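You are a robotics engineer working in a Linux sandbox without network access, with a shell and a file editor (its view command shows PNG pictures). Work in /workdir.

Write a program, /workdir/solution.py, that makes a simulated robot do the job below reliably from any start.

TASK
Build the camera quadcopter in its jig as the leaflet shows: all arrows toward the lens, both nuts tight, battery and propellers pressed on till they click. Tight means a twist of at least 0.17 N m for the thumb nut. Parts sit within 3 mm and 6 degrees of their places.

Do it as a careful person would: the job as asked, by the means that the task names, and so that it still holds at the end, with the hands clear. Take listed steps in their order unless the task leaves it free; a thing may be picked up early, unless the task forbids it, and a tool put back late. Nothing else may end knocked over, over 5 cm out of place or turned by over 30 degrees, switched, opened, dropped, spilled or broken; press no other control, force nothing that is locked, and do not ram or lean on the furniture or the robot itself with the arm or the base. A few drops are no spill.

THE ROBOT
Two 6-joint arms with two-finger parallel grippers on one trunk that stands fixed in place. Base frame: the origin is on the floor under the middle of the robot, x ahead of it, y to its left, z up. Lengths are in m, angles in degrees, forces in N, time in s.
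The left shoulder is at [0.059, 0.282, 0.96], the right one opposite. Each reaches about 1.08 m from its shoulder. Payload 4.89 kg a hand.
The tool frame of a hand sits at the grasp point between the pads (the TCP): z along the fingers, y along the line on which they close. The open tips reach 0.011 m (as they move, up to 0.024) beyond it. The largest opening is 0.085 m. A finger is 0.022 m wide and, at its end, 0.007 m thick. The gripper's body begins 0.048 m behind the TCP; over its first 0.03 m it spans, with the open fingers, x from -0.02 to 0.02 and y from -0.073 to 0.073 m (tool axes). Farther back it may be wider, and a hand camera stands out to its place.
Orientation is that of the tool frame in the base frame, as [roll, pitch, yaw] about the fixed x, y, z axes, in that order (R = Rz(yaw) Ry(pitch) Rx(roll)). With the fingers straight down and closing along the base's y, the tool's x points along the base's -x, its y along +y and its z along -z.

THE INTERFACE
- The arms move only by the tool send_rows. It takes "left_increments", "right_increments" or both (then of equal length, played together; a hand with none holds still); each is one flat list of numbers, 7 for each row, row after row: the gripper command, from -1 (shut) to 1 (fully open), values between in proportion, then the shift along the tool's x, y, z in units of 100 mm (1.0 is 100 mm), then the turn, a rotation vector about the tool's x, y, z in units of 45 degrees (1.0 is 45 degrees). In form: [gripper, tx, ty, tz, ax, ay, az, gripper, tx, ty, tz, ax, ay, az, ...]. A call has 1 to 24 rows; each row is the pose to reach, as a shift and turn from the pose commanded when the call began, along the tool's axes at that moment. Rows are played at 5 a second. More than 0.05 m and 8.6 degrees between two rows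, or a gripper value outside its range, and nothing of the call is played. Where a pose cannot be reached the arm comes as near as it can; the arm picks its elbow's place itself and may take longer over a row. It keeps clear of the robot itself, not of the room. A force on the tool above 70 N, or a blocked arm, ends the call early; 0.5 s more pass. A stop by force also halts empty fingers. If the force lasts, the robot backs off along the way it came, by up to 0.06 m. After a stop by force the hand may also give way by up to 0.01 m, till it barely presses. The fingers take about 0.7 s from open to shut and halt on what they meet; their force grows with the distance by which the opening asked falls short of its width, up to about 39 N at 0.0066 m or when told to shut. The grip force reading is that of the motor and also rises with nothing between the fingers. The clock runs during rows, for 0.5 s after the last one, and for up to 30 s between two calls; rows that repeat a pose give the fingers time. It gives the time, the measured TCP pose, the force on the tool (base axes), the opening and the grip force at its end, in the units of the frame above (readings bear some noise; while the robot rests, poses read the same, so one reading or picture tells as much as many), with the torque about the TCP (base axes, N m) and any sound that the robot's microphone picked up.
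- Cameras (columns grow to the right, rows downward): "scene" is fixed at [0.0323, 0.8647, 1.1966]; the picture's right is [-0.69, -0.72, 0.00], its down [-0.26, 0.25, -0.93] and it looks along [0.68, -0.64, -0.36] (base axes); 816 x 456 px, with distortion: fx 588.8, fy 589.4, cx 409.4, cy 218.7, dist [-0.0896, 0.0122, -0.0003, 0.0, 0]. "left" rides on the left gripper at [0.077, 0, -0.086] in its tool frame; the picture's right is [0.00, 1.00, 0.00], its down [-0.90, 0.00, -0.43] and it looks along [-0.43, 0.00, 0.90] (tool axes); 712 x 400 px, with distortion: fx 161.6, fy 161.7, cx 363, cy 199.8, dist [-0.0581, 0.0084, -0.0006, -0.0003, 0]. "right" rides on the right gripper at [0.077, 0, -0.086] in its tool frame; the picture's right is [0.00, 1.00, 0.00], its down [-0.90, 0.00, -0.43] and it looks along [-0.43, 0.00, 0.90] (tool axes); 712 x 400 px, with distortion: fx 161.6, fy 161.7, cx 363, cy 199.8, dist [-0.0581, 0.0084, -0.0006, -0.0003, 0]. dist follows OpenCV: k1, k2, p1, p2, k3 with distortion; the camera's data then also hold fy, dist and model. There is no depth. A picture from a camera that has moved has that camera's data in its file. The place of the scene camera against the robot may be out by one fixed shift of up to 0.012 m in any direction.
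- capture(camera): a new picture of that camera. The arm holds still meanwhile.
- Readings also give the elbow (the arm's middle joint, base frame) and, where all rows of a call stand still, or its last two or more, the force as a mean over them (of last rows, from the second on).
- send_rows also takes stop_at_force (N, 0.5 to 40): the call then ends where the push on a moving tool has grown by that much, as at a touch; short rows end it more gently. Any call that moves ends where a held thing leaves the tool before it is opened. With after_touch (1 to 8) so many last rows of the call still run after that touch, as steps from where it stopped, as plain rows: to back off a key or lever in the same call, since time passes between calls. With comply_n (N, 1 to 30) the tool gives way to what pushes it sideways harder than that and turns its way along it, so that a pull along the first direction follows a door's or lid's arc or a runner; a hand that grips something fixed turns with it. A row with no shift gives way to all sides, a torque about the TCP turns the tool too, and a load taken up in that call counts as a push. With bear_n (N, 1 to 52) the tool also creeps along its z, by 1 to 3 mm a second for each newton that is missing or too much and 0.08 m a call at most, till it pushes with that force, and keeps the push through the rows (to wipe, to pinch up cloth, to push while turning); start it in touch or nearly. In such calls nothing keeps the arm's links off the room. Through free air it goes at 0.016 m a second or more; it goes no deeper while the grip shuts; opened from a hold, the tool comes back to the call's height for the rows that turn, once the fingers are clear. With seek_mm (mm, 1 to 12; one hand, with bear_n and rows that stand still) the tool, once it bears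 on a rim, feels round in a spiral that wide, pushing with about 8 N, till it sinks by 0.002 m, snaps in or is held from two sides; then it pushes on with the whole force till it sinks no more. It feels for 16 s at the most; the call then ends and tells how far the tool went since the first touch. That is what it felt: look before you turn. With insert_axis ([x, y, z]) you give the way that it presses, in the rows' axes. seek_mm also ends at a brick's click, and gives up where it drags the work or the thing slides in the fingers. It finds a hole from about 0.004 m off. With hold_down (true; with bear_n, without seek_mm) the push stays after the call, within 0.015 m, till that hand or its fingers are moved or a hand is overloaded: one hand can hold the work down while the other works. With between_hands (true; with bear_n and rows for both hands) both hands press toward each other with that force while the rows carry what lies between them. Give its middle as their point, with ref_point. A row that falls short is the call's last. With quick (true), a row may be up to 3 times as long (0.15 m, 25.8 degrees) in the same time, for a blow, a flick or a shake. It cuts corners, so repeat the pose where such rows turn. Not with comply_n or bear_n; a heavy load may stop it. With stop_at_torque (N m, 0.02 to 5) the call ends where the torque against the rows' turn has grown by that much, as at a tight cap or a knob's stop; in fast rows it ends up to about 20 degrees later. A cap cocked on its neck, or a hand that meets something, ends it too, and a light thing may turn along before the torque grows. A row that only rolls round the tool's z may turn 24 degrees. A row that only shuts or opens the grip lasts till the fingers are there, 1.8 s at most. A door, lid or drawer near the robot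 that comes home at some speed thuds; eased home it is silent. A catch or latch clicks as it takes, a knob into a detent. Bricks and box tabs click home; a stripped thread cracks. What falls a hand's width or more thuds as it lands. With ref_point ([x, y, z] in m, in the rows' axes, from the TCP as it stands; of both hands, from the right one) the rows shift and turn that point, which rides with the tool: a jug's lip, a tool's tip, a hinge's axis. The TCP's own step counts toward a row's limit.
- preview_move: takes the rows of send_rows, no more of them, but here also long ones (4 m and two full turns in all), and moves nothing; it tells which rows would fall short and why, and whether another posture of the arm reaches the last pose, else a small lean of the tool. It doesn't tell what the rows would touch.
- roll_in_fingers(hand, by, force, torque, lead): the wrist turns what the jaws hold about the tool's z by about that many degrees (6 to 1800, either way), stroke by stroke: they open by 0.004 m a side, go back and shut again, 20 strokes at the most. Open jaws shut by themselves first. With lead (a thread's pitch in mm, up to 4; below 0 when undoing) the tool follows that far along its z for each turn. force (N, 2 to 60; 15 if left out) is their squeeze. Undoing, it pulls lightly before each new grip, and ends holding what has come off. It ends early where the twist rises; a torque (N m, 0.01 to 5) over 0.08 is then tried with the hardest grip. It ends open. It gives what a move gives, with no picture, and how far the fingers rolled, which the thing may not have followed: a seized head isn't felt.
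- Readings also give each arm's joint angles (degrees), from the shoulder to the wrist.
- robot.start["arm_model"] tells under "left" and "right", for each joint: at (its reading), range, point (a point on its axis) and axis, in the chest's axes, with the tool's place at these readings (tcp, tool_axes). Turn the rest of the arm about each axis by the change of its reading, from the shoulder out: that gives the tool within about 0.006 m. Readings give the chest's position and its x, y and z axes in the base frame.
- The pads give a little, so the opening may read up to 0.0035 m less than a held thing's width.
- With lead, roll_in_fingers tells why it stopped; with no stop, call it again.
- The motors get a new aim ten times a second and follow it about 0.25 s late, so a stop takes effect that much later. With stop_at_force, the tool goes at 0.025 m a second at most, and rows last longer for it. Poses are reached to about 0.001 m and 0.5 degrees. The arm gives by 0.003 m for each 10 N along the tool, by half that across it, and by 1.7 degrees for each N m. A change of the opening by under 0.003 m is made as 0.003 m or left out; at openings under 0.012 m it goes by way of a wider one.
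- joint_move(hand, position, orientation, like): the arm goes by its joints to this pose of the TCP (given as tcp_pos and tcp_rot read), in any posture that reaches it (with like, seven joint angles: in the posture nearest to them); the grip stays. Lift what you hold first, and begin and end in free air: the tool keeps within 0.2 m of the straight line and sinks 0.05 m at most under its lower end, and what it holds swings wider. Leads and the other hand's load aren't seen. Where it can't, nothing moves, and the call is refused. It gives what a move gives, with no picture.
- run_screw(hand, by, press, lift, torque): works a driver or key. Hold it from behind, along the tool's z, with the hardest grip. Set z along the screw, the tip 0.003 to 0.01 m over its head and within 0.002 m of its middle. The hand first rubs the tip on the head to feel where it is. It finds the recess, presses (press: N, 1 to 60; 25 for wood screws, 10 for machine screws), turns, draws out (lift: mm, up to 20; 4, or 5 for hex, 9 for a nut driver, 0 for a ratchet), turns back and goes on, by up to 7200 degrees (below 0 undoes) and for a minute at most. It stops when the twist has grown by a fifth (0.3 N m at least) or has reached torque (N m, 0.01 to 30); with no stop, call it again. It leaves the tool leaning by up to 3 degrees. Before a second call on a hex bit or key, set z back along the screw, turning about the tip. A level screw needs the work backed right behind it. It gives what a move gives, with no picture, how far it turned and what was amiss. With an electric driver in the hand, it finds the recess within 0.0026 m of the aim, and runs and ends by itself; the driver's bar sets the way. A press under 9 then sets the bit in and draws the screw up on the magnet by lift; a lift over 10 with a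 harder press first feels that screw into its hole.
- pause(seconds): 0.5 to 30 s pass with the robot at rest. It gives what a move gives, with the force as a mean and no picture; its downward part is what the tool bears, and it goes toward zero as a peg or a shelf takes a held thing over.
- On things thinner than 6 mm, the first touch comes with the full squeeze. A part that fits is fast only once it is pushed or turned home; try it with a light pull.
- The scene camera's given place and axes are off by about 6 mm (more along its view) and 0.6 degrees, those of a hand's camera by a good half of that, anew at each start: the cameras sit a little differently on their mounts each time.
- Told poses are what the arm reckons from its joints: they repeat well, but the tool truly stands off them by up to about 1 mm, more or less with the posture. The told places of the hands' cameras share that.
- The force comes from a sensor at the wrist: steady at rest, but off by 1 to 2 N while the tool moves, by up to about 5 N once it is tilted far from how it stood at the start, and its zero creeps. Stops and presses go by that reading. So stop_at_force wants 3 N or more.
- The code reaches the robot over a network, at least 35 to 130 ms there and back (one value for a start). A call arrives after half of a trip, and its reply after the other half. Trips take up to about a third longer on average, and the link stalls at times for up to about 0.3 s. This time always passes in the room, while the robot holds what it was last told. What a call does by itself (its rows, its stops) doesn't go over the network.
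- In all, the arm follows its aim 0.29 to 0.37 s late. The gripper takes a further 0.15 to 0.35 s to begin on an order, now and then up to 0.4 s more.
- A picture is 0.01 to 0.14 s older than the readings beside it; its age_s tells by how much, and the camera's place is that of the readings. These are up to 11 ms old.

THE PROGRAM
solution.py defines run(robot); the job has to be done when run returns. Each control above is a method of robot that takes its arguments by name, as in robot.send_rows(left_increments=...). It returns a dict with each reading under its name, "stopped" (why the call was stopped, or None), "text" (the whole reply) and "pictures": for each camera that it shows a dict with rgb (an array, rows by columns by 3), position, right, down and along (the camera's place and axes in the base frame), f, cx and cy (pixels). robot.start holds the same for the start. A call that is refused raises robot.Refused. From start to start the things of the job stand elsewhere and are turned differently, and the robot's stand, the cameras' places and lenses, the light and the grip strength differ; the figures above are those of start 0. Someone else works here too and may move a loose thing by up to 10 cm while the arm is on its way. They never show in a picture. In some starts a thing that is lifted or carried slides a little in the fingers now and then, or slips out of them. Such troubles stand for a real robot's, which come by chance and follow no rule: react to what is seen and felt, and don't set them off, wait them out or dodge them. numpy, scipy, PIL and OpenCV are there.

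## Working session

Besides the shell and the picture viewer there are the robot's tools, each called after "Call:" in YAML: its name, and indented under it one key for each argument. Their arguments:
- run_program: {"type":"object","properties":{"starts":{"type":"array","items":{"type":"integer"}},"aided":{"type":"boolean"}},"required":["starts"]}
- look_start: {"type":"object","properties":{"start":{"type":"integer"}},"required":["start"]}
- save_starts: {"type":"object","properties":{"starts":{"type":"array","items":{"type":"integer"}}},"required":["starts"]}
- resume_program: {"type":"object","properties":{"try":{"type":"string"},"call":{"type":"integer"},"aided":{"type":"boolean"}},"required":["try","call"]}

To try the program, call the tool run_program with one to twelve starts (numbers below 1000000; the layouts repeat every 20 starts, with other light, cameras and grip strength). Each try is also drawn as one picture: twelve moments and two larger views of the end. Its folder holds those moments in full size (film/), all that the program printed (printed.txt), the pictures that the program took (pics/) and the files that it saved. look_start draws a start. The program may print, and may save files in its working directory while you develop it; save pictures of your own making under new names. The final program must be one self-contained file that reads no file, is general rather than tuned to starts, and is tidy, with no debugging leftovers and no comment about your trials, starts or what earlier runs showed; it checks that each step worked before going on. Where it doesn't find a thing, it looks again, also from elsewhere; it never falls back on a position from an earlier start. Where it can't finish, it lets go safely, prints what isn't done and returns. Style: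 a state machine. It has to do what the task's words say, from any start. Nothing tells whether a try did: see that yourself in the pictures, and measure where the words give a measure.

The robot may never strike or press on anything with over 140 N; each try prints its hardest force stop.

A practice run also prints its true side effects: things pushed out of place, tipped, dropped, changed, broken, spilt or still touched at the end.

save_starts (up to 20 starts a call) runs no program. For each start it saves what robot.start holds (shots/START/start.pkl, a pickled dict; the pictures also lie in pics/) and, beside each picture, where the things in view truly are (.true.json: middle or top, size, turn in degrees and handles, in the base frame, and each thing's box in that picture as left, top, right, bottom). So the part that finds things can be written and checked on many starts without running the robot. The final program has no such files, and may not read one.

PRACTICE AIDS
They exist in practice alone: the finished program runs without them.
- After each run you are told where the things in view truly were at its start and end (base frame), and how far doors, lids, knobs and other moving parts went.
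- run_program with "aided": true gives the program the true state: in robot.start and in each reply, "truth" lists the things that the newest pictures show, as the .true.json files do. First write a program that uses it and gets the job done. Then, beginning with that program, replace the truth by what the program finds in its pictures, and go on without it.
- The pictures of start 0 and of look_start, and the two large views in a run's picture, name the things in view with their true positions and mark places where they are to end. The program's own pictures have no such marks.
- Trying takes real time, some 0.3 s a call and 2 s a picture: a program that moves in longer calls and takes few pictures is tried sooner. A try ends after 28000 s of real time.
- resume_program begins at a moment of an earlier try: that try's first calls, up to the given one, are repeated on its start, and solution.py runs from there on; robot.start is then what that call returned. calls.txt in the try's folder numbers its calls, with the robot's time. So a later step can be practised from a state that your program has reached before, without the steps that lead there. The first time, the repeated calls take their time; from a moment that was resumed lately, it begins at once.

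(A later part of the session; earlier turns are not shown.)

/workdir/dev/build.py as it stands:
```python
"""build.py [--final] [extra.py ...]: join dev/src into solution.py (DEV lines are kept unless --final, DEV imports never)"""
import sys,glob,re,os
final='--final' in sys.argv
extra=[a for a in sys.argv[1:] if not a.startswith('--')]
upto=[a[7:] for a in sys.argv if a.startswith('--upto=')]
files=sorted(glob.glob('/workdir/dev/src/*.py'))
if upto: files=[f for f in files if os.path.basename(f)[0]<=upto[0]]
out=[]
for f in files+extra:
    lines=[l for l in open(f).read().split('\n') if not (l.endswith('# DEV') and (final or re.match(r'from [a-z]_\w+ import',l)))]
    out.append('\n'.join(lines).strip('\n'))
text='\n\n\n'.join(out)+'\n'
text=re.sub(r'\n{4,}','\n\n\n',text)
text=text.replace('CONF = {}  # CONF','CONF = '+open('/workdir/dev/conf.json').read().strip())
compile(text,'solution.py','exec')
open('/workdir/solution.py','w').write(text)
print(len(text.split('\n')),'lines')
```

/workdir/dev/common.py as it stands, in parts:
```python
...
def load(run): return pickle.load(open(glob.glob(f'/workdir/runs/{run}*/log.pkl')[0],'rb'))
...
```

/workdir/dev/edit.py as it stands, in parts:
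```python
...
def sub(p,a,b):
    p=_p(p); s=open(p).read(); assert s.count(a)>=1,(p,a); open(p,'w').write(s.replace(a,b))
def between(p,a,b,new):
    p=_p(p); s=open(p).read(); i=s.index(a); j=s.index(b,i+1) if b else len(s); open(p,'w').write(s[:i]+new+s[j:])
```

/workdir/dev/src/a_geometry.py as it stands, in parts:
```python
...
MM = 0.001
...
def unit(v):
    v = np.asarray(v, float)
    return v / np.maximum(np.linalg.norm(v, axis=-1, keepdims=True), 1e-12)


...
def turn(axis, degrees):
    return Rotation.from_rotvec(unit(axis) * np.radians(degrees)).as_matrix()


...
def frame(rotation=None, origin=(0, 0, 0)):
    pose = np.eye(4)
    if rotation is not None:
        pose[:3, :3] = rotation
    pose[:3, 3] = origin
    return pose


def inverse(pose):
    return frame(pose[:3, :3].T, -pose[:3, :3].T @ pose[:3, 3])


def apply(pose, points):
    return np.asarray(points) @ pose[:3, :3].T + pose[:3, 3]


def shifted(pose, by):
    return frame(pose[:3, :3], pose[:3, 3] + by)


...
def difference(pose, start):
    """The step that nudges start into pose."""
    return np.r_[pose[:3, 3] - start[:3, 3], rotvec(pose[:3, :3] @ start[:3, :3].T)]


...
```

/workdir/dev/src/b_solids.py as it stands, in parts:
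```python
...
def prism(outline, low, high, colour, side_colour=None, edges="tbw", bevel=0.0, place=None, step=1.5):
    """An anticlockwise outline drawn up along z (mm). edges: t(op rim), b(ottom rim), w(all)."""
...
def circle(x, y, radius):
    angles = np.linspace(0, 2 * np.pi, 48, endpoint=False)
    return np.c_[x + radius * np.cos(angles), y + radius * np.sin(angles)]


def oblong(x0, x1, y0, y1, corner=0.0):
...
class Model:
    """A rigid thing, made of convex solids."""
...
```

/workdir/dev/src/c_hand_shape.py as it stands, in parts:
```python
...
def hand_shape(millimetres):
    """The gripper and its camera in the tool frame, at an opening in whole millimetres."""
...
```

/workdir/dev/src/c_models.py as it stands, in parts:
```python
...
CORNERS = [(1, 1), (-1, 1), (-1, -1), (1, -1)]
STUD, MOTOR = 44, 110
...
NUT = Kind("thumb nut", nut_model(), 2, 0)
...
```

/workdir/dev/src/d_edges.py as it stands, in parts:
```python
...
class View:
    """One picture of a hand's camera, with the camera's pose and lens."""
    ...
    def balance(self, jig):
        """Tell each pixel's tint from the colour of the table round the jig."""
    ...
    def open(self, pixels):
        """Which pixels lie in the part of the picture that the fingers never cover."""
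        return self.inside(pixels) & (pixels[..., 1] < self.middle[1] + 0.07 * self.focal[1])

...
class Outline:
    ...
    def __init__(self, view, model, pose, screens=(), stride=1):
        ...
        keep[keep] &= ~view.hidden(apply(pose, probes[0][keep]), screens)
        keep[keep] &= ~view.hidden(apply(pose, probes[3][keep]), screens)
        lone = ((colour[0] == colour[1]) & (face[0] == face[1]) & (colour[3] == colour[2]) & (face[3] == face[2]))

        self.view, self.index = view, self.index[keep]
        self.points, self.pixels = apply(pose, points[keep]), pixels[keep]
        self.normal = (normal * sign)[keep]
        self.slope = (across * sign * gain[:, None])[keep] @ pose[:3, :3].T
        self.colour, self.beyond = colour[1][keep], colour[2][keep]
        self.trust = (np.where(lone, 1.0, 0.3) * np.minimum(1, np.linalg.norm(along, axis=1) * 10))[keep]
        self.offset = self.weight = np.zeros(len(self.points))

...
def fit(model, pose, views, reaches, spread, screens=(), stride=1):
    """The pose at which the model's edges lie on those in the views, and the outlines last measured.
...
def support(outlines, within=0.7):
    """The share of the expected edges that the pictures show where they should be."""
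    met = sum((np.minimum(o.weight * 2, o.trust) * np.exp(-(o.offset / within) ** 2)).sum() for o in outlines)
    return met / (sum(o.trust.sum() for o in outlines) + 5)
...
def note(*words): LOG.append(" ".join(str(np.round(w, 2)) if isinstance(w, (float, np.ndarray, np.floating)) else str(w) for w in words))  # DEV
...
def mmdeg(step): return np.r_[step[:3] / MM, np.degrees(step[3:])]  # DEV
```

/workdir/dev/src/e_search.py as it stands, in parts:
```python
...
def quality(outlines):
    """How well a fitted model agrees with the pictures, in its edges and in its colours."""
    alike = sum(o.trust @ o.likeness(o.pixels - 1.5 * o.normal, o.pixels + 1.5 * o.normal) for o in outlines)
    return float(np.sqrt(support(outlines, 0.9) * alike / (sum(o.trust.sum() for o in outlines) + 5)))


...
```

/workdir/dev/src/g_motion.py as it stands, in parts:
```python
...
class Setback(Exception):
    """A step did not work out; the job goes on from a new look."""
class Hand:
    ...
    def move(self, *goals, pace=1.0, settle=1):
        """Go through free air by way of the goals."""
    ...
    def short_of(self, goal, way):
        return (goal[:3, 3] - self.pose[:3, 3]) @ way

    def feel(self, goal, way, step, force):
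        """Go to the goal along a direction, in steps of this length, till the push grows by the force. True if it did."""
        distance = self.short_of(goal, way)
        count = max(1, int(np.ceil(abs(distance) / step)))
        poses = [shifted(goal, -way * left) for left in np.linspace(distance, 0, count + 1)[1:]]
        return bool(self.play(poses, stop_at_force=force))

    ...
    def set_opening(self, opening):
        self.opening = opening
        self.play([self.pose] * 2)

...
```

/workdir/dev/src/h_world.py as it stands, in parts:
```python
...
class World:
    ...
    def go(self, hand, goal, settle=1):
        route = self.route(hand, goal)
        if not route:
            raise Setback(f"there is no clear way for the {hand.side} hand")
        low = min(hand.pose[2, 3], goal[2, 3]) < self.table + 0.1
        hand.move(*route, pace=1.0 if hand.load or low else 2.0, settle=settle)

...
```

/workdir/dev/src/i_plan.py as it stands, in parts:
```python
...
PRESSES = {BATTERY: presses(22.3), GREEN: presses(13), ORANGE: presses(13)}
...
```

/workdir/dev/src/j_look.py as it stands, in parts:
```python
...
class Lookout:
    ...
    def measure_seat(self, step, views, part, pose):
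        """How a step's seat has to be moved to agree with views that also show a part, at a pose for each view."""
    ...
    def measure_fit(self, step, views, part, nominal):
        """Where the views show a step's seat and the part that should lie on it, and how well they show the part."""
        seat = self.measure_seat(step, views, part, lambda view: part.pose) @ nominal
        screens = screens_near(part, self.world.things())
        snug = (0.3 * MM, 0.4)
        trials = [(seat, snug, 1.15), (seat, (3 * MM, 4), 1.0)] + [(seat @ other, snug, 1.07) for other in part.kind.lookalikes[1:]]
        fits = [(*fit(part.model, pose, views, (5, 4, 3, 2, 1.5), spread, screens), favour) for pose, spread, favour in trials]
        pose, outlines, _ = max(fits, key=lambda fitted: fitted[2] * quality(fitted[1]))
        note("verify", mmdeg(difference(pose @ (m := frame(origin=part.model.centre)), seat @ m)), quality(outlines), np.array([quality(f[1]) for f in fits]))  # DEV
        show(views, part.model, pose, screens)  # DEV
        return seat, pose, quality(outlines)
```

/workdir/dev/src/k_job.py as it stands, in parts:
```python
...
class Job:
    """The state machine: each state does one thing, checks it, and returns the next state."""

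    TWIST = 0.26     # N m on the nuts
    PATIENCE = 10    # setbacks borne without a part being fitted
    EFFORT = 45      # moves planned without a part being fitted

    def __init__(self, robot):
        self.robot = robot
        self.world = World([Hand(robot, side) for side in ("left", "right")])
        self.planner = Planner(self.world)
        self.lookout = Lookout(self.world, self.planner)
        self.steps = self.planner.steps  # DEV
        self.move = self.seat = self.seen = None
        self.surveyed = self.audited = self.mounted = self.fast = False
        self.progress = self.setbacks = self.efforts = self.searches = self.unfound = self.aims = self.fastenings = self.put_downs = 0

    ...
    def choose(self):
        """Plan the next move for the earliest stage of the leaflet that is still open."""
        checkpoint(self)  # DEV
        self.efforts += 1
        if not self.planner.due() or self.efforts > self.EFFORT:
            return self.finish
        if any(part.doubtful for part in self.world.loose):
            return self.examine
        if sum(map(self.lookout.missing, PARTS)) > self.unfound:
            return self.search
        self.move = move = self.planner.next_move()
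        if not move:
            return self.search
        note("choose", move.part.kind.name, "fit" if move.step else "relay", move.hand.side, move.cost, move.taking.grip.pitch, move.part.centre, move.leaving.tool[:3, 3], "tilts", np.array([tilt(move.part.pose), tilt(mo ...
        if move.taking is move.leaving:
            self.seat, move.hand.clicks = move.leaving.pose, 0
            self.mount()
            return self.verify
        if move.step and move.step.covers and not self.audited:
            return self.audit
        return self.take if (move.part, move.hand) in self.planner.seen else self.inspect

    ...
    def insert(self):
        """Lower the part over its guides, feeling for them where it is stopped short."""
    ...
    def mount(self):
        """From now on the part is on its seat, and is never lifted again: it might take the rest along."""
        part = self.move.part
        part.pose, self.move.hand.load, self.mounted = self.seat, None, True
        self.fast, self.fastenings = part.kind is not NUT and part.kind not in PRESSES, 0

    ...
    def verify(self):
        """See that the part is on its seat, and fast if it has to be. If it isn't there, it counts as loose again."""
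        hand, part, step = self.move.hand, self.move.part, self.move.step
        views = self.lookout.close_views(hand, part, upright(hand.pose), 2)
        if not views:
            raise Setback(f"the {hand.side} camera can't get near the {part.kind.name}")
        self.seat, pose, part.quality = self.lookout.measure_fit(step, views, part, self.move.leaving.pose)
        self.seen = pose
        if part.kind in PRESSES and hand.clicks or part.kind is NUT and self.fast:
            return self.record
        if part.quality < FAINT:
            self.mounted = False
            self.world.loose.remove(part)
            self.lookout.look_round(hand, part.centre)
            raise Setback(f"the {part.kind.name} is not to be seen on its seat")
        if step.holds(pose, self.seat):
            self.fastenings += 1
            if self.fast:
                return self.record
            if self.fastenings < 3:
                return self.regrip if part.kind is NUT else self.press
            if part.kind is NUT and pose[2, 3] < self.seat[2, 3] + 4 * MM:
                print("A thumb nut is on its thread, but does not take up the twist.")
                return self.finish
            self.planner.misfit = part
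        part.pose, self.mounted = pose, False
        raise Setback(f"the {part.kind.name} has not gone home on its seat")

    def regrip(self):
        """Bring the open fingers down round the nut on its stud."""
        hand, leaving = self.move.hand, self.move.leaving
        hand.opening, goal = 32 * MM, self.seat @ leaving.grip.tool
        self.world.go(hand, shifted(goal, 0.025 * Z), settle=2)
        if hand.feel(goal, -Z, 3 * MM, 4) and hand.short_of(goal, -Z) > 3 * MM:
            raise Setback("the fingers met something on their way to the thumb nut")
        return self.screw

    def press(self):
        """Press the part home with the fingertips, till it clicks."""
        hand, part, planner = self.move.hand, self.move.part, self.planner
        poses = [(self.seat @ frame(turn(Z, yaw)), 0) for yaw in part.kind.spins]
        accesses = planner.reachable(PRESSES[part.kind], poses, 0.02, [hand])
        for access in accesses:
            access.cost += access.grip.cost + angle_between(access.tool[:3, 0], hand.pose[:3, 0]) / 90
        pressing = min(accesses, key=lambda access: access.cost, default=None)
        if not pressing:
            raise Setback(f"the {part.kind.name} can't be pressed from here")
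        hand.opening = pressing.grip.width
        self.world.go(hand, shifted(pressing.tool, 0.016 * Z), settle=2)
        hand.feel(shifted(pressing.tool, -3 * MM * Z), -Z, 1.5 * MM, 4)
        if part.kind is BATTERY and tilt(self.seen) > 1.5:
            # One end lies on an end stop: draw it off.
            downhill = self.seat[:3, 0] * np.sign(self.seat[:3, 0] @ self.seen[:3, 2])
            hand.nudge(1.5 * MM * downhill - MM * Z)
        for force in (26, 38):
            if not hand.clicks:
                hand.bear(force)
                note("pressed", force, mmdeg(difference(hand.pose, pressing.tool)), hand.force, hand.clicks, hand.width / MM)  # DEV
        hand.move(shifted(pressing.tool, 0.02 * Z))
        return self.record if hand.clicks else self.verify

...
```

```bash
cd /workdir; cat dev/src/g_motion.py dev/src/h_world.py
```

```text
from c_hand_shape import *  # DEV
from d_edges import *  # DEV


# ---------------------------------------------------------------- moving a hand

class Setback(Exception):
    """A step did not work out; the job goes on from a new look."""


class Hand:
    """One arm with its gripper and camera."""

    def __init__(self, robot, side):
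        self.robot, self.side = robot, side
        chain, chest = robot.start["arm_model"][side], np.array(robot.start["chest position"])
        points, axes = np.array(chain["point"]) + chest, np.array(chain["axis"])
        self.base, self.outward = points[0], np.sign(points[0][1])
        in_plane = points - np.outer(points @ axes[1], axes[1])
        self.span = np.linalg.norm(np.diff(in_plane[2:5], axis=0), axis=1).sum()
        self.offset = (points[6] - points[0]) @ axes[1]
        self.knuckle = abs((points[6] - points[5]) @ axes[5])
        self.length = abs((chain["tcp"] + chest - points[5]) @ axes[6])
        self.links = Model([prism(oblong(-170, 70, -55, 55), -55, 55, "hand", edges=""),
                            prism(oblong(-155, -45, 0, -1.5 * self.offset / MM), -55, 55, "hand", edges="")])
        self.mount, self.bias = np.eye(4), np.zeros(3)
        self.load, self.hold, self.sight, self.held_width = None, None, None, None
        self.clicks = 0
        self.read(robot.start)
        self.opening = min(self.width, FULL_OPENING)

    def read(self, reply):
        angles = reply[self.side + "_tcp_rot"]
        self.pose = frame(Rotation.from_euler("xyz", angles, degrees=True).as_matrix(),
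                          reply[self.side + "_tcp_pos"] + self.bias)
        self.width = reply[self.side + "_width"]
        self.force = np.array(reply[self.side + "_contact_force"])
        self.reply = reply  # DEV
        return self.listen(reply)

    def listen(self, reply):
        self.clicks += any(word in str(reply.get("heard")) for word in ("snap", "click"))
        return reply

    def gripping(self):
        return abs(self.width - self.held_width) < 2.5 * MM

    def wrist(self, position, pointing):
        """The wrist's centre, the two axes that lead to it, and how much of the arm's span is left over."""
        centre = position - self.length * pointing
        x, y, _ = (centre - self.base).T
        bearing = np.arctan2(y, x) - np.arcsin(np.clip(self.offset / np.hypot(x, y), -1, 1))
        lateral = np.array([-np.sin(bearing), np.cos(bearing), 0 * bearing]).T
        link = unit(cross(pointing, lateral))
        stretch = centre - self.knuckle * link - self.base - self.offset * lateral
        return centre, link, lateral, self.span - np.linalg.norm(stretch, axis=-1)

    def posture(self, pose):
        """For a pose or a stack of them: the reach left over (below zero if there is none), and the last joint's angle."""
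        centre, link, _, slack = self.wrist(pose[..., :3, 3], pose[..., :3, 2])
        roll = np.degrees(np.arctan2((link * pose[..., :3, 1]).sum(-1), -(link * pose[..., :3, 0]).sum(-1)))
        return np.where((centre[..., 0] > 0.3) & (abs(roll) < 168), slack, -1.0), roll

    def bodies(self, tool, opening):
        """The gripper, its camera and the wrist's links as (model, pose) pairs."""
        centre, link, lateral, _ = self.wrist(tool[:3, 3], tool[:3, 2])
        return [(hand_shape(int(round(min(opening, FULL_OPENING) / MM))), tool), (WRIST, tool),
                (self.links, frame(np.array([link, lateral, cross(link, lateral)]).T, centre))]

    def roll(self, pose):
        return self.posture(pose)[1]

    def reaches(self, pose, spare=5 * MM):
        return self.posture(pose)[0] > spare

    def posed(self, position, pointing, roll):
        link = self.wrist(position, pointing)[1]
        return frame(np.array([-link, cross(link, pointing), pointing]).T @ turn(Z, roll), position)

    def glide(self, start, goal, pace):
        """Poses from start to goal, a row apart, that never wind the last joint through its stop."""
        rolls = self.roll(start), self.roll(goal)
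        distance = np.linalg.norm(goal[:3, 3] - start[:3, 3])
        count = int(np.ceil(max(distance / (48 * MM), abs(rolls[1] - rolls[0]) / 8.3, 1e-6) / pace))
        while True:
            poses = [self.posed(start[:3, 3] + share * (goal[:3, 3] - start[:3, 3]),
                                unit(start[:3, 2] + share * (goal[:3, 2] - start[:3, 2])),
                                rolls[0] + share * (rolls[1] - rolls[0]))
                     for share in np.arange(1, count + 1) / count]
            turns = [np.linalg.norm(difference(b, a)[3:]) for a, b in zip([start] + poses, poses)]
            if np.degrees(max(turns)) < 8.3 * pace:
                return poses
            count += 1

    def send(self, steps, **options):
        """Send steps from the pose last commanded, with the opening last asked for. Gives the reason for a stop."""
        grip = np.clip(2 * self.opening / FULL_OPENING - 1, -1, 1)
        rows = [np.r_[grip, step[:3, 3] / 0.1, np.degrees(rotvec(step[:3, :3])) / 45] for step in steps]
        return self.read(self.robot.send_rows(**{self.side + "_increments": np.concatenate(rows).tolist()}, **options))["stopped"]

    def play(self, poses, **options):
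        """Go through the poses, a row for each. Gives the reason if the hand was stopped or held back."""
        stopped = None
        while poses and not stopped:
            steps = [inverse(self.pose) @ pose for pose in poses[:24]]
            turns = np.cumsum([np.linalg.norm(difference(b, a)[3:]) for a, b in zip([np.eye(4)] + steps, steps)])
            steps = steps[:max(1, int((np.degrees(turns) < 175).sum()))]
            goal, poses = poses[len(steps) - 1], poses[len(steps):]
            stopped = self.send(steps, **options) or ("bear_n" not in options and self.catch_up(goal))
            if self.load and not self.gripping():
                raise Setback(f"the {self.load.kind.name} slipped out of the fingers")
        return stopped

    def catch_up(self, goal):
        """Close the gap that a long move may leave. If the hand is held back instead, stop pushing, and say so."""
        pushed = np.zeros(3)
        for share in (0, 1):
            lag = goal[:3, 3] - self.pose[:3, 3]
            if np.linalg.norm(lag) < 1.8 * MM:
                return None
            note("lag", lag / MM, mmdeg(difference(goal, self.pose))[3:], self.force)  # DEV
            if np.linalg.norm(self.force) < 8:
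                pushed += share * lag
                self.nudge(share * lag)
        lag = goal[:3, 3] - self.pose[:3, 3]
        if np.linalg.norm(lag) < 2.5 * MM:
            return None
        self.nudge(-lag - pushed)
        return "held back"

    def nudge(self, shift):
        shares = np.linspace(0, 1, 2 + int(np.linalg.norm(shift) / 0.04))[1:]
        self.send([frame(origin=share * shift @ self.pose[:3, :3]) for share in shares])

    def move(self, *goals, pace=1.0, settle=1):
        """Go through free air by way of the goals."""
        poses, start = [], self.pose
        for goal in goals:
            poses += self.glide(start, goal, pace) if np.abs(goal - start).max() > 1e-6 else []
            start = goal
        stopped = self.play(poses + [start] * settle, quick=pace > 1)
        if stopped and "left the tool" in stopped and len(goals) == 1:
            stopped = self.play(self.glide(self.pose, start, 1) + [start] * settle)
        if stopped and np.linalg.norm(self.pose[:3, 3] - start[:3, 3]) > 4 * MM:
            raise Setback(f"the {self.side} hand did not get where it was sent ({stopped})")

    def short_of(self, goal, way):
        return (goal[:3, 3] - self.pose[:3, 3]) @ way

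    def feel(self, goal, way, step, force):
        """Go to the goal along a direction, in steps of this length, till the push grows by the force. True if it did."""
        distance = self.short_of(goal, way)
        count = max(1, int(np.ceil(abs(distance) / step)))
        poses = [shifted(goal, -way * left) for left in np.linspace(distance, 0, count + 1)[1:]]
        return bool(self.play(poses, stop_at_force=force))

    def bear(self, force):
        """Push down on what the hand touches. The arm yields outward under a load, so the push leans inward."""
        way = unit(0.12 * unit((self.base - self.pose[:3, 3]) * [1, 1, 0]) - Z)
        self.feel(shifted(self.pose, (3 + 0.5 * force) * MM * way), way, 1.5 * MM, force)

    def seek(self, millimetres):
        """Bear down lightly and feel round for the guide that the held part has just missed."""
        self.play([self.pose] * 3, bear_n=8, seek_mm=millimetres, insert_axis=(-self.pose[2, :3]).tolist())

    def set_opening(self, opening):
        self.opening = opening
        self.play([self.pose] * 2)

    def back_off(self, distance):
        """Draw the fingers back along their length, as far as the arm's reach allows."""
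        goals = [shifted(self.pose, -share * distance * self.pose[:3, 2]) for share in (1, 0.75, 0.5, 0.25)]
        self.move(next((goal for goal in goals if self.reaches(goal, 0)), goals[-1]))

    def look(self):
        picture = self.listen(self.robot.capture(camera=self.side))["pictures"][self.side]
        view = View(picture, self.pose, self.mount)
        view.screens = self.bodies(self.pose, self.width)[:1]
        view.number = len(RECORD)  # DEV
        RECORD.append(dict(picture, side=self.side, tool=self.pose, width=self.width, tag=list(TAG), mount=self.mount))  # DEV
        return view
from f_jig import *  # DEV
from g_motion import *  # DEV


# ---------------------------------------------------------------- what stands on the table, and getting about

class World:
    """The table with the jig, the parts and whatever else must not be hit."""

    BERTH = 14 * MM

    def __init__(self, hands):
        self.hands = hands
        self.jig, self.rim = None, None
        self.fixtures, self.seated, self.loose = [], [], []

    @property
    def table(self):
        return self.jig.pose[2, 3]

    def things(self, *but):
        return [thing for thing in [self.jig, *self.fixtures, *self.seated, *self.loose] if thing not in but]

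    def cloud(self, things, near=None, within=np.inf):
        """Surface points of the things, optionally only those near a point as seen from above."""
        points = np.vstack([np.zeros((0, 3))] + [thing.skin for thing in things if near is None
                                                 or np.linalg.norm((thing.centre - near)[:2]) < within + thing.model.radius])
        return points if near is None else points[np.linalg.norm((points - near)[:, :2], axis=1) < within]

    def room(self, bodies, cloud, enough):
        """How far the (model, pose) bodies stay from the cloud, counted up to enough."""
        least = enough
        for model, pose in bodies:
            corners = apply(pose, model.vertices)
            low, high = corners.min(0), corners.max(0)
            points = cloud[cloud[:, 2] > low[2] - enough]
            points = points[((points > low - enough) & (points < high + enough)).all(1)]
            least = min(least, model.nearest(apply(inverse(pose), points), enough))
        return least

    def height(self, bodies):
        """How far the bodies stay above the table."""
        return min(apply(pose, model.vertices)[:, 2].min() for model, pose in bodies) - self.table

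    def clearance(self, hand, tool, cloud, enough):
        """How far a hand at this pose, and what it holds, stay from the cloud and the table."""
        bodies = hand.bodies(tool, max(hand.opening, hand.width))
        bodies += [(hand.load.model, tool @ hand.hold)] if hand.load else []
        return min(self.room(bodies, cloud, enough), self.height(bodies))

    def headroom(self, part, pose):
        """How far a part has to rise from a pose to be clear of all that stands within its outline."""
        skin = apply(pose, part.model.skin)
        cloud = self.cloud(self.things(part), apply(pose, part.model.centre), part.model.radius + 5 * MM)
        within = cloud[cKDTree(skin[:, :2]).query(cloud[:, :2])[0] < 3 * MM]
        return max(0.0, within[:, 2].max(initial=0) - skin[:, 2].min())

    def on_jig(self, thing):
        return np.abs(apply(inverse(self.jig.pose), thing.centre)[:2]).max() < 0.1

    def rest_pose(self, hand):
        return hand.posed(hand.base + (0.36, 0.2 * hand.outward, 0.06), -Z, 0)

    def park(self, hand):
        if np.linalg.norm(hand.pose[:3, 3] - self.rest_pose(hand)[:3, 3]) > 0.02:
            self.go(hand, self.rest_pose(hand))

    def travel(self, hand, goal, settle=1):
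        """Bring a hand to the goal, with the other one out of its way."""
        for other in self.hands:
            if other is not hand:
                self.park(other)
        self.go(hand, goal, settle)

    def go(self, hand, goal, settle=1):
        route = self.route(hand, goal)
        if not route:
            raise Setback(f"there is no clear way for the {hand.side} hand")
        low = min(hand.pose[2, 3], goal[2, 3]) < self.table + 0.1
        hand.move(*route, pace=1.0 if hand.load or low else 2.0, settle=settle)

    def route(self, hand, goal):
        """Poses that lead a hand to the goal: straight if there is room, else up, across and down."""
        cloud, start = self.cloud(self.things(hand.load)), hand.pose
        ends = [(pose[:3, 3], self.clearance(hand, pose, cloud, self.BERTH)) for pose in (start, goal)]

        def passable(a, b, upright):
            for pose in hand.glide(a, b, 0.3):
                needs = [room - MM + 0.3 * np.linalg.norm((pose[:3, 3] - at) * [1, 1, not upright]) for at, room in ends]
                need = min(3 * MM if upright else self.BERTH, *needs)
                if not hand.reaches(pose, 0) or self.clearance(hand, pose, cloud, self.BERTH) < need:
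                    return False
            return True

        def routes():
            yield [goal]
            for back, height in itertools.product((0, 0.05, 0.12, 0.2), (0.065, 0.09, 0.125, 0.17, 0.3)):
                first, last = (self.raised(hand, pose, height) for pose in (start, goal))
                aside = [self.raised(hand, shifted(pose, -back * X), height) for pose in (first, last)] if back else []
                yield [first, *aside, last, goal]

        for route in routes():
            legs = list(itertools.pairwise([start] + route))
            if all(passable(a, b, len(legs) > 1 and i in (0, len(legs) - 1)) for i, (a, b) in enumerate(legs)):
                return route
        return None

    def raised(self, hand, pose, height):
        """The pose lifted to this height over the table, and drawn in as far as the arm's reach demands."""
        pose = shifted(pose, Z * max(0, self.table + height - pose[2, 3]))
        roll, inward = hand.roll(pose), unit((hand.base - pose[:3, 3]) * [1, 1, 0])
        for step in np.arange(0, 0.15, 0.004):
            drawn = hand.posed(pose[:3, 3] + step * inward, pose[:3, 2], roll)
            if hand.reaches(drawn):
                return drawn
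        return pose

    def viewpoint(self, hand, target, eye, like, size=0.0, give=0.3):
        """A pose with the camera near eye and the target in clear view, turned as much like `like` as may be."""
        cloud = self.cloud(self.things(hand.load), near=eye, within=0.4 + give)
        outward = unit((eye - hand.base) * [1, 1, 0])
        options = itertools.product(range(-180, 180, 30), (0, 8, 16, 26, 38), np.arange(0, give + 0.001, 0.02),
                                    (0, 0.015, 0.03, 0.05, 0.08))
        for yaw, lean, back, rise in sorted(options, key=lambda option: np.abs(option) @ (1, 2.5, 1500, 400)):
            rotation, spot = turn(np.cross(outward, Z), lean) @ turn(Z, yaw) @ like, eye - back * outward + rise * Z
            x, y, z = (target - spot) @ rotation @ CAMERA[:3, :3]
            extent = np.degrees(size / np.linalg.norm(target - spot))
            if not (-50 + extent < np.degrees(np.arctan2(y, z)) < 4 - extent and abs(x) < z) or rotation[2, 2] > -0.65:
                continue
            tool = frame(rotation, spot - rotation @ CAMERA[:3, 3])
            if hand.reaches(tool, 8 * MM) and self.clearance(hand, tool, cloud, 0.013) > 0.012:
                return tool
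        return None

    def observe(self, hand, target, eye, like, size=0.0, give=0.3):
        """A list with the view of the target from near eye; empty if the hand can't get there."""
        tool = self.viewpoint(hand, target, eye, like, size, give)
        if tool is None or not self.route(hand, tool):
            return []
        self.travel(hand, tool, settle=2)
        return [hand.look().balance(self.jig.pose)]
```

```bash
cd /workdir; cat > dev/t_swing.py <<'EOF'
"""t_swing.py RUN: how far each motor stands aside of its nominal place, over the run"""
import sys; sys.path[:0]=['/workdir/dev','/workdir/dev/src']
import pickle,glob
from k_job import *
d=glob.glob(f'/workdir/runs/{sys.argv[1]}*/')[0]; R=pickle.load(open(d+'log.pkl','rb'))
cks=sorted(glob.glob(d+'ck*.pkl'),key=lambda f:int(f.split('ck')[-1][:-4])); ck=pickle.load(open(cks[-1],'rb')); jig=ck['jig']
MOT=Model([prism(circle(MOTOR,0,15.5),0,10.3,"dark",bevel=0.4),prism(circle(MOTOR,0,14.7),10.3,27.5,"dark",edges="tw"),prism(oblong(70, 100, -7.9, 7.9), 0, 10.3, "dark", bevel=0.4)])
last=None;acc={}
def flush():
    if acc: print(f'{str(last):45s}',' | '.join(f'{np.median(acc[c]):5.1f}({len(acc[c])})' if c in acc else '   -    ' for c in CORNERS))
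    acc.clear()
for r in R:
    tag=tuple(r['tag'])
    if tag[0] in('survey',) or tag[1]=='motor arm' : continue
    if tag[0] not in('aim','verify','audit'): continue
    if tag!=last: flush(); last=tag
    v=View(r,r['tool'],r['mount']); v.screens=[(hand_shape(int(round(r['width']/MM))),r['tool'])]; v.balance(jig)
    for c in CORNERS:
        seat=jig@frame(turn(Z,np.degrees(np.arctan2(c[1],c[0]))),(0,0,0.018))
        m=apply(seat,(0.11,0,0.02))
        if np.linalg.norm(m-v.eye)>0.2: continue
        try: pose,o=fit(MOT,seat,[v],(4,3,2,1.5),(np.array([2,2,0.05])*MM,0.02))
        except Exception as e: continue
        if support(o)>0.45 and len(o[0].points)>25: acc.setdefault(c,[]).append((inverse(seat)@pose)[1,3]/MM)
flush()
EOF
for s in 172 171; do echo $s '                                  (1,1)  (-1,1)  (-1,-1)  (1,-1)'; python dev/t_swing.py 024_start$s; done
```

```text
172                                   (1,1)  (-1,1)  (-1,-1)  (1,-1)
('audit', 'clamp plate')                        0.3(8) |   0.9(5) |   0.9(7) |   0.7(7)
('aim', 'clamp plate')                          0.7(2) |    -     |    -     |   1.3(2)
('verify', 'clamp plate')                       0.7(2) |   0.6(2) |   0.9(1) |   0.7(2)
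('aim', 'speed controller')                    -0.5(2) |    -     |    -     |   0.1(1)
('verify', 'speed controller')                 -0.2(1) |    -     |    -     |  -0.2(1)
('aim', 'flight camera')                       -0.3(1) |    -     |    -     |   0.7(2)
('verify', 'flight camera')                    -0.1(2) |    -     |    -     |   0.7(2)
('aim', 'flight controller')                   -0.5(2) |    -     |    -     |   0.5(1)
('verify', 'flight controller')                -0.3(1) |    -     |   0.7(1) |  -0.2(1)
('aim', 'spacer sleeve')                        0.6(1) |   0.7(1) |   0.8(1) |    -    
('verify', 'spacer sleeve')                     0.7(1) |  -0.4(2) |   0.6(2) |   1.1(1)
('aim', 'spacer sleeve')                       -0.1(2) |    -     |    -     |   0.9(2)
('verify', 'spacer sleeve')                    -0.3(2) |    -     |    -     |   0.8(2)
('audit', 'top deck')                          -0.3(2) |    -     |    -     |   1.7(1)
('aim', 'top deck')                            -0.6(2) |    -     |    -     |   0.4(2)
('verify', 'top deck')                         -0.2(1) |    -     |    -     |   0.1(1)
('aim', 'thumb nut')                           -0.4(1) |  -0.4(1) |   0.4(1) |  -0.0(1)
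('verify', 'thumb nut')                          -     |   3.3(1) |   1.5(1) |    -    
('aim', 'thumb nut')                           -0.6(2) |    -     |    -     |   1.4(1)
('verify', 'thumb nut')                         0.4(1) |    -     |    -     |   1.0(2)
('aim', 'battery')                             -0.1(1) |    -     |    -     |   0.8(1)
('verify', 'battery')                          -0.5(1) |    -     |   1.5(1) |   0.4(1)
('aim', 'orange propeller')                     0.6(2) |    -     |    -     |    -    
('aim', 'green propeller')                       -     |   3.8(1) |   1.6(1) |    -    
('aim', 'orange propeller')                      -     |    -     |   1.7(2) |   1.8(1)
('aim', 'green propeller')                       -     |    -     |    -     |   1.8(2)
171                                   (1,1)  (-1,1)  (-1,-1)  (1,-1)
('audit', 'clamp plate')                        0.3(9) |   0.2(6) |  -0.6(8) |   0.4(9)
('aim', 'clamp plate')                          0.4(2) |    -     |    -     |   0.4(2)
('verify', 'clamp plate')                       1.0(2) |    -     |  -1.7(1) |   2.8(2)
('aim', 'speed controller')                     1.1(2) |    -     |    -     |    -    
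('verify', 'speed controller')                  1.0(1) |    -     |  -1.8(1) |   2.6(1)
('aim', 'flight camera')                        0.7(2) |    -     |    -     |   2.8(1)
('verify', 'flight camera')                     0.8(2) |    -     |    -     |   2.7(1)
('aim', 'flight controller')                    0.9(2) |    -     |    -     |    -    
('verify', 'flight controller')                 1.1(1) |    -     |  -1.5(1) |   2.6(1)
('aim', 'spacer sleeve')                        1.4(1) |  -0.2(2) |  -1.9(1) |   2.7(1)
('verify', 'spacer sleeve')                      -     |  -0.0(2) |  -1.9(2) |    -    
('aim', 'spacer sleeve')                       -0.1(2) |    -     |    -     |   1.3(2)
('verify', 'spacer sleeve')                     0.0(2) |    -     |    -     |   2.9(1)
('audit', 'top deck')                           0.4(2) |    -     |    -     |   3.9(1)
('aim', 'top deck')                             1.2(2) |    -     |    -     |    -    
('verify', 'top deck')                          0.3(1) |    -     |  -0.8(1) |    -    
('aim', 'thumb nut')                            0.8(2) |   1.3(2) |  -1.3(1) |    -    
('verify', 'thumb nut')                          -     |   0.9(2) |  -2.1(2) |    -    
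('aim', 'thumb nut')                           -0.8(2) |    -     |    -     |   2.1(2)
('verify', 'thumb nut')                         0.2(1) |    -     |    -     |   3.5(1)
('aim', 'battery')                              0.5(1) |    -     |    -     |    -    
('verify', 'battery')                           0.5(1) |    -     |  -1.0(1) |    -    
('aim', 'orange propeller')                     0.2(2) |    -     |    -     |    -    
('aim', 'green propeller')                       -     |   1.9(1) |    -     |    -    
('aim', 'orange propeller')                      -     |    -     |  -2.4(1) |    -    
('aim', 'green propeller')                       -     |    -     |    -     |   2.0(2)
```

```bash
cd /workdir; cp -r dev/src dev/src_bak_1215; cat dev/edit.py; python - <<'EOF'
import sys; sys.path.insert(0,'dev')
from edit import *
sub('d_edges.py','self.colour, self.beyond = colour[1][keep], colour[2][keep]','self.colour = colour[1][keep]')
sub('j_look.py','''        return seat, pose, quality(outlines)''','''        return seat, pose, quality(outlines)

    def measure_swing(self, step, views, part, seat):
        """How far a seat on a motor stands aside of its place in the jig: the arms have play on their pins."""
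        place = self.measure_seat(step.carrier, views, part, lambda view: part.pose) @ step.place(self.world)
        note("swing", (inverse(place) @ seat)[:3, 3] / MM)  # DEV
        return place[:3, 1] * (place[:3, 1] @ (seat[:3, 3] - place[:3, 3]))''')
sub('k_job.py','''        if part.kind in PRESSES and hand.clicks or part.kind is NUT and self.fast:
            return self.record
''','''        if step.carrier and hand.clicks and self.swings < 2:
            self.swing, self.swings = self.lookout.measure_swing(step, views, part, self.seat), self.swings + 1
            if np.linalg.norm(self.swing) > self.SWING:
                return self.regrip
        if part.kind in PRESSES and hand.clicks or part.kind is NUT and self.fast:
            return self.record
''')
between('k_job.py','    def regrip(self):','    def press(self):','''    def regrip(self):
        """Bring the open fingers down round a nut on its stud, or round a propeller's hub on its shaft."""
        hand, part, grip = self.move.hand, self.move.part, self.move.leaving.grip
        hand.opening, goal = grip.width + 7.5 * MM, self.seat @ grip.tool
        way = goal[:3, 2]
        self.world.go(hand, shifted(goal, -0.025 * way), settle=2)
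        if hand.feel(goal, way, 3 * MM, 4) and hand.short_of(goal, way) > 3 * MM:
            raise Setback(f"the fingers met something on their way to the {part.kind.name}")
        return self.screw if part.kind is NUT else self.straighten

    def straighten(self):
        """Swing an arm back to the middle of its play, by the hub of its propeller."""
        hand = self.move.hand
        goal = shifted(self.seat @ self.move.leaving.grip.tool, -self.swing)
        hand.set_opening(0)
        note("held", mmdeg(difference(hand.pose, goal)), hand.force, hand.width / MM)  # DEV
        hand.feel(goal, -unit(self.swing), MM, 12)
        note("swung", self.swing / MM, mmdeg(difference(hand.pose, goal)), hand.force, hand.width / MM)  # DEV
        return self.release

''')
sub('k_job.py','''        self.fast, self.fastenings = part.kind is not NUT and part.kind not in PRESSES, 0''','''        self.fast, self.fastenings, self.swings = part.kind is not NUT and part.kind not in PRESSES, 0, 0''')
sub('k_job.py','''        self.move = self.seat = self.seen = None''','''        self.move = self.seat = self.seen = self.swing = None''')
sub('k_job.py','''        self.progress = self.setbacks = self.efforts = self.searches = self.unfound = self.aims = self.fastenings = self.put_downs = 0''','''        self.progress = self.setbacks = self.efforts = self.searches = self.unfound = 0
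        self.aims = self.fastenings = self.swings = self.put_downs = 0''')
sub('k_job.py','''    TWIST = 0.26     # N m on the nuts
    PATIENCE = 10    # setbacks borne without a part being fitted
    EFFORT = 45      # moves planned without a part being fitted''','''    TWIST = 0.26        # N m on the nuts
    SWING = 1.1 * MM    # how far a motor may stand aside of its place
    PATIENCE = 10       # setbacks borne without a part being fitted
    EFFORT = 45         # moves planned without a part being fitted''')
EOF
grep -n "def regrip" -A26 dev/src/k_job.py; grep -n CHECKPOINT runs/024_start172/log.txt | tail -8; grep -n CHECKPOINT runs/024_start171/log.txt | tail -8; grep -rn beyond dev/*.py | head
```

```text
def _p(p): return p if p.startswith('/') else '/workdir/dev/src/'+p
def sub(p,a,b):
    p=_p(p); s=open(p).read(); assert s.count(a)>=1,(p,a); open(p,'w').write(s.replace(a,b))
def between(p,a,b,new):
    p=_p(p); s=open(p).read(); i=s.index(a); j=s.index(b,i+1) if b else len(s); open(p,'w').write(s[:i]+new+s[j:])
264:    def regrip(self):
265-        """Bring the open fingers down round a nut on its stud, or round a propeller's hub on its shaft."""
266-        hand, part, grip = self.move.hand, self.move.part, self.move.leaving.grip
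267-        hand.opening, goal = grip.width + 7.5 * MM, self.seat @ grip.tool
268-        way = goal[:3, 2]
269-        self.world.go(hand, shifted(goal, -0.025 * way), settle=2)
270-        if hand.feel(goal, way, 3 * MM, 4) and hand.short_of(goal, way) > 3 * MM:
271-            raise Setback(f"the fingers met something on their way to the {part.kind.name}")
272-        return self.screw if part.kind is NUT else self.straighten
273-
274-    def straighten(self):
275-        """Swing an arm back to the middle of its play, by the hub of its propeller."""
276-        hand = self.move.hand
277-        goal = shifted(self.seat @ self.move.leaving.grip.tool, -self.swing)
278-        hand.set_opening(0)
279-        note("held", mmdeg(difference(hand.pose, goal)), hand.force, hand.width / MM)  # DEV
280-        hand.feel(goal, -unit(self.swing), MM, 12)
281-        note("swung", self.swing / MM, mmdeg(difference(hand.pose, goal)), hand.force, hand.width / MM)  # DEV
282-        return self.release
283-
284-    def press(self):
285-        """Press the part home with the fingertips, till it clicks."""
286-        hand, part, planner = self.move.hand, self.move.part, self.planner
287-        poses = [(self.seat @ frame(turn(Z, yaw)), 0) for yaw in part.kind.spins]
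288-        accesses = planner.reachable(PRESSES[part.kind], poses, 0.02, [hand])
289-        for access in accesses:
290-            access.cost += access.grip.cost + angle_between(access.tool[:3, 0], hand.pose[:3, 0]) / 90
474:CHECKPOINT 533 seated 14
479:CHECKPOINT 543 seated 14
507:CHECKPOINT 566 seated 15
537:CHECKPOINT 591 seated 16
565:CHECKPOINT 614 seated 17
581:CHECKPOINT 630 seated 17
586:CHECKPOINT 640 seated 17
612:CHECKPOINT 662 seated 18
430:CHECKPOINT 509 seated 11
468:CHECKPOINT 541 seated 12
508:CHECKPOINT 577 seated 13
536:CHECKPOINT 600 seated 14
562:CHECKPOINT 622 seated 15
590:CHECKPOINT 645 seated 16
620:CHECKPOINT 671 seated 17
650:CHECKPOINT 696 seated 18
dev/final_1145.py:316:    """How far the fingertips stand beyond the TCP at this opening."""
dev/final_1145.py:680:        self.colour, self.beyond = colour[1][keep], colour[2][keep]
```

```bash
cd /workdir; python - <<'EOF'
import sys; sys.path.insert(0,'dev')
from edit import *
sub('k_job.py','''        return self.record if hand.clicks else self.verify''','''        return self.verify''')
EOF
echo '{"stop":99,"resume":"/workdir/runs/024_start172/ck533.pkl"}' > dev/conf.json; python dev/build.py dev/exp/harness.py; sed -n 531,536p runs/024_start172/calls.txt | cut -c1-120
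```

```text
2590 lines
531 1184.2 s capture
532 1185.7 s send_rows
533 1186.0 s capture
534 1187.7 s send_rows
535 1187.8 s capture
536 1189.4 s send_rows
```

Call:
resume_program:
  try: "024_start172"
  call: 533

```text
start 172: the program ran to its end; ended at 1415 s after 151 calls; force stops 0; side effects: none; picture: runs/026_start172/film.png
truly, at the start (base frame, m): motor arm middle [0.627, 0.157, 0.762], turned -30.0 degrees; motor arm middle [0.582, 0.255, 0.762], turned -23.0 degrees; motor arm middle [0.935, 0.33, 0.762], turned 68.0 degrees; motor arm middle [0.616, 0.341, 0.762], turned 163.0 degrees; clamp plate middle [0.713, -0.161, 0.762], turned -93.0 degrees; speed controller middle [0.634, -0.469, 0.744], turned 174.0 degrees; flight controller middle [0.554, -0.473, 0.744], turned -58.0 degrees; flight camera middle [0.745, -0.362, 0.751], turned 36.0 degrees; spacer sleeve middle [0.558, -0.14, 0.753], turned -24.0 degrees; spacer sleeve middle [0.817, -0.42, 0.753], turned 49.0 degrees; top deck middle [0.777, -0.255, 0.758], turned -95.0 degrees; green propeller middle [0.738, 0.399, 0.747], turned 65.0 degrees; orange propeller middle [0.767, 0.131, 0.746], turned 12.0 degrees; green propeller middle [0.566, 0.464, 0.746], turned -107.0 degrees; orange propeller middle [0.788, 0.245, 0.754], turned -140.0 degrees; thumb nut middle [0.866, -0.325, 0.747], turned 180.0 degrees
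truly, at the end (base frame, m): motor arm middle [0.779, -0.048, 0.78], turned -44.0 degrees; motor arm middle [0.779, 0.049, 0.78], turned 45.0 degrees; motor arm middle [0.681, 0.049, 0.78], turned 135.0 degrees; motor arm middle [0.681, -0.049, 0.78], turned -135.0 degrees; clamp plate middle [0.718, 0.001, 0.78], turned -90.0 degrees; speed controller middle [0.73, 0.001, 0.776], turned -90.0 degrees; flight controller middle [0.73, 0.001, 0.785], turned -90.0 degrees; flight camera middle [0.658, 0.001, 0.783], turned -90.0 degrees; spacer sleeve middle [0.774, 0.0, 0.785], turned -11.0 degrees; spacer sleeve middle [0.686, 0.001, 0.785], turned 52.0 degrees; top deck middle [0.721, 0.001, 0.803], turned -90.0 degrees; green propeller middle [0.652, 0.077, 0.794], turned 136.0 degrees; orange propeller middle [0.652, -0.077, 0.794], turned 42.0 degrees; green propeller middle [0.808, -0.076, 0.794], turned 139.0 degrees; orange propeller middle [0.808, 0.077, 0.794], turned -138.0 degrees; thumb nut middle [0.774, 0.0, 0.808], turned 130.0 degrees
The quadcopter is built.
real 216 cpu 22 seated 18
```

```bash
cd /workdir; grep -v "^hold\|^slide\|^remeasure\|^grounded\|^down\|^shut\|^== \(choose\|insp\|take\)" runs/026_start172/log.txt | cut -c1-200
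```

```text
CHECKPOINT 533 seated 14
choose orange propeller fit left 2.4 0 [0.85 0.14 0.75] [ 0.65 -0.08  0.81] tilts [0. 0. 0. 0.]
choose orange propeller fit left 0.4 0 [0.85 0.14 0.75] [ 0.65 -0.08  0.81] tilts [0. 0. 0. 0.]
== aim t=1198 call=542 cpu=3
seat [ 0.65 -0.46  0.07  0.   -0.    0.37] 0.62
== insert t=1204 call=546 cpu=3
   > 548 send_rows {'stop_at_force': 4} stopped in row 15 (left hand): F
felt [ 0.15  0.21  1.17 -0.07 -0.22 -0.33] [-1.  -0.7  0.5]
== push t=1209 call=548 cpu=3
   > 549 send_rows {'stop_at_force': 26} heard: snap | stopped in row 11 (left hand): F
pushed [ 0.25  0.41 -1.23 -0.22 -0.5  -0.43] 1
== release t=1212 call=549 cpu=3
== verify t=1215 call=551 cpu=3
seat [ 0.76 -0.28 -0.09 -0.   -0.    0.33] 0.63
verify [ 0.06 -0.1   0.05  0.01  0.04 -0.09] 0.8 [0.8  0.82]
seat [-0.07  0.43  0.05 -0.    0.    0.33] 0.61
swing [-0.09  0.46 -0.14]
== record t=1218 call=555 cpu=4
CHECKPOINT 555 seated 15
choose green propeller fit left 2.97 0 [0.57 0.46 0.75] [ 0.81 -0.08  0.81] tilts [0. 0. 0. 0.]
choose green propeller fit left 0.97 0 [0.57 0.46 0.75] [ 0.81 -0.08  0.81] tilts [0. 0. 0. 0.]
== aim t=1232 call=564 cpu=4
seat [ 1.7   3.61 -0.03  0.   -0.    2.2 ] 0.75
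== insert t=1240 call=568 cpu=5
   > 570 send_rows {'stop_at_force': 4} stopped in row 15 (left hand): F
felt [ 0.33 -0.17  0.96 -0.08  0.21  0.32] [-0.9 -0.5  0.5]
== push t=1246 call=570 cpu=5
   > 571 send_rows {'stop_at_force': 26} heard: snap
lag [ -1.39   1.15 -14.39] [ 0.33  0.65 -0.1 ] [-0.7 -1.  22.9]
lag [ -1.39   1.15 -14.39] [ 0.33  0.65 -0.1 ] [-0.7 -1.  22.9]
pushed [ 0.33 -0.37 -0.44 -0.15  0.14  0.42] 1
== release t=1250 call=572 cpu=5
== verify t=1252 call=574 cpu=5
seat [ 2.11  3.69 -0.11  0.    0.    2.33] 0.63
verify [-0.04 -0.17  0.17  0.08  0.01  0.05] 0.68 [0.68 0.69]
seat [ 0.15  0.57  0.1  -0.   -0.    0.62] 0.56
swing [-0.83  2.4  -0.22]
== regrip t=1256 call=578 cpu=6
== straighten t=1261 call=580 cpu=6
held [ 1.79  1.6   0.75 -0.07 -0.07 -0.1 ] [-1.1 -1.5  0. ] 13.7
swung [1.7 1.7 0. ] [1.09 0.4  0.65 0.14 0.   0.1 ] [2.5 0.7 2. ] 13.7
== release t=1264 call=582 cpu=6
== verify t=1266 call=584 cpu=6
seat [ 1.75  2.47 -0.12  0.    0.    1.98] 0.58
verify [-0.06 -0.13  0.04  0.06 -0.02  0.07] 0.68 [0.68 0.68]
seat [ 0.13  0.17 -0.1   0.    0.    0.6 ] 0.55
swing [-0.49  1.63 -0.02]
== regrip t=1270 call=588 cpu=7
== straighten t=1275 call=590 cpu=7
held [ 1.4   1.57 -0.13 -0.01  0.28 -0.44] [-0.7 -0.5  0.2] 13.7
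swung [1.16 1.16 0.  ] [ 0.8   0.87 -0.13  0.01 -0.28 -0.04] [ 2.1  1.6 -0.5] 13.7
== release t=1278 call=592 cpu=7
== verify t=1280 call=594 cpu=7
seat [ 1.69  2.3  -0.15  0.    0.    1.92] 0.57
verify [-0.03 -0.17  0.15  0.04 -0.04  0.04] 0.69 [0.69 0.7 ]
== record t=1284 call=598 cpu=7
CHECKPOINT 598 seated 16
choose orange propeller fit left 2.7 0 [0.79 0.24 0.75] [0.81 0.08 0.81] tilts [0. 0. 0. 0.]
lag [0.93 0.62 2.23] [ 0.17 -0.22 -0.31] [-0.3 -1.  -0.6]
lag [0.93 0.62 2.03] [ 0.17 -0.22 -0.31] [-0.4 -0.7 -0.6]
choose orange propeller fit left 0.7 0 [0.79 0.24 0.75] [0.81 0.08 0.81] tilts [0. 0. 0. 0.]
== aim t=1299 call=609 cpu=8
seat [-1.29 -0.18 -0.07 -0.    0.    0.02] 0.69
== insert t=1303 call=613 cpu=8
   > 615 send_rows {'stop_at_force': 4} stopped in row 15 (left hand): F
felt [ 0.65 -0.16  1.63  0.15  0.13  0.16] [-1.3 -0.6  1.1]
== push t=1308 call=615 cpu=8
   > 616 send_rows {'stop_at_force': 26} heard: snap
lag [ -1.23   0.2  -12.99] [0.16 0.85 0.1 ] [-2.3 -0.6 23.6]
lag [ -1.23   0.2  -12.99] [0.16 0.85 0.1 ] [-2.3 -0.6 23.6]
pushed [ 0.35  0.34 -1.17  0.14 -0.44  0.06] 1
== release t=1312 call=617 cpu=8
== verify t=1314 call=619 cpu=8
seat [-0.94 -0.24  0.02 -0.   -0.    0.08] 0.61
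verify [-0.   -0.03  0.17 -0.02 -0.    0.1 ] 0.8 [0.8  0.78]
seat [-0.19 -0.11  0.11  0.   -0.    0.56] 0.47
swing [-0.63 -0.64 -0.1 ]
== record t=1318 call=623 cpu=9
CHECKPOINT 623 seated 17
choose green propeller relay left 9.99 0 [0.74 0.4  0.75] [0.57 0.12 0.77] tilts [96. 40.  7. 50.]
choose green propeller relay left 8.01 0 [0.74 0.4  0.75] [0.57 0.12 0.77] tilts [95. 40.  8. 50.]
== set_down t=1338 call=634 cpu=14
lag [ 1.8  -0.33  2.16] [-0.36  0.19  0.14] [ 0.1  0.7 -3.2]
lag [ 1.7  -0.73  2.06] [-0.36  0.29  0.14] [ 0.5  0.9 -3.1]
   > 639 send_rows {'stop_at_force': 3.5} stopped in row 14 (left hand): F
set [ 0.4   0.03  1.24 -0.12  0.33 -0.11] [ 0.   0.5 -2.9]
CHECKPOINT 641 seated 17
== examine t=1349 call=641 cpu=14
rummage green propeller [(2.78, 0.71, 974, 0), (2.78, 0.73, 974, 0), (2.78, 0.73, 973, 0), (2.78, 0.72, 974, 0)]
examined green propeller [566.2  119.53 745.34] 0.0 0.71 5
CHECKPOINT 651 seated 17
choose green propeller fit left 2.4 0 [0.57 0.12 0.75] [0.65 0.08 0.81] tilts [0. 0. 0. 0.]
choose green propeller fit left 0.4 0 [0.57 0.12 0.75] [0.65 0.08 0.81] tilts [0. 0. 0. 0.]
== aim t=1377 call=660 cpu=20
seat [-0.85 -1.6   0.09 -0.   -0.    0.9 ] 0.63
== insert t=1382 call=664 cpu=21
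   > 666 send_rows {'stop_at_force': 4} stopped in row 15 (left hand): F
felt [ 0.42  0.09 -1.17  0.21  0.07 -0.15] [-0.8 -0.7  0.6]
== push t=1388 call=666 cpu=21
   > 667 send_rows {'stop_at_force': 26} stopped in row 11 (left hand): F
pushed [ 0.42  0.09 -1.37  0.14 -0.14 -0.14] 0
== release t=1391 call=667 cpu=21
== verify t=1394 call=669 cpu=21
seat [-0.25 -1.28 -0.07 -0.   -0.    1.12] 0.6
verify [-0.27 -0.17  0.02  0.05  0.04 -0.73] 0.62 [0.62 0.67]
== press t=1397 call=673 cpu=21
   > 675 send_rows {'stop_at_force': 4} stopped in row 13 (left hand): F
   > 676 send_rows {'stop_at_force': 26} heard: snap | stopped in row 11 (left hand): F
pressed 26 [ 0.49  0.2   0.1  -0.21 -0.07 -0.19] [-1.5  0.2  4. ] 1 7.2
== verify t=1406 call=677 cpu=21
seat [-0.74 -1.28  0.05 -0.   -0.    1.15] 0.6
verify [-0.11 -0.01  0.02  0.03 -0.02 -0.85] 0.66 [0.66 0.69]
seat [-0.18  0.    0.06 -0.    0.    0.28] 0.59
swing [-0.52  0.76 -0.01]
== record t=1410 call=681 cpu=22
CHECKPOINT 681 seated 18
== finish t=1410 call=681 cpu=22
lag [-2.15 -1.31  2.48] [ 0.36 -0.05  0.14] [-0.7 -0.6 -0.7]
lag [-1.75 -1.01  2.18] [ 0.22 -0.06  0.24] [-0.6 -0.1 -0.7]
```

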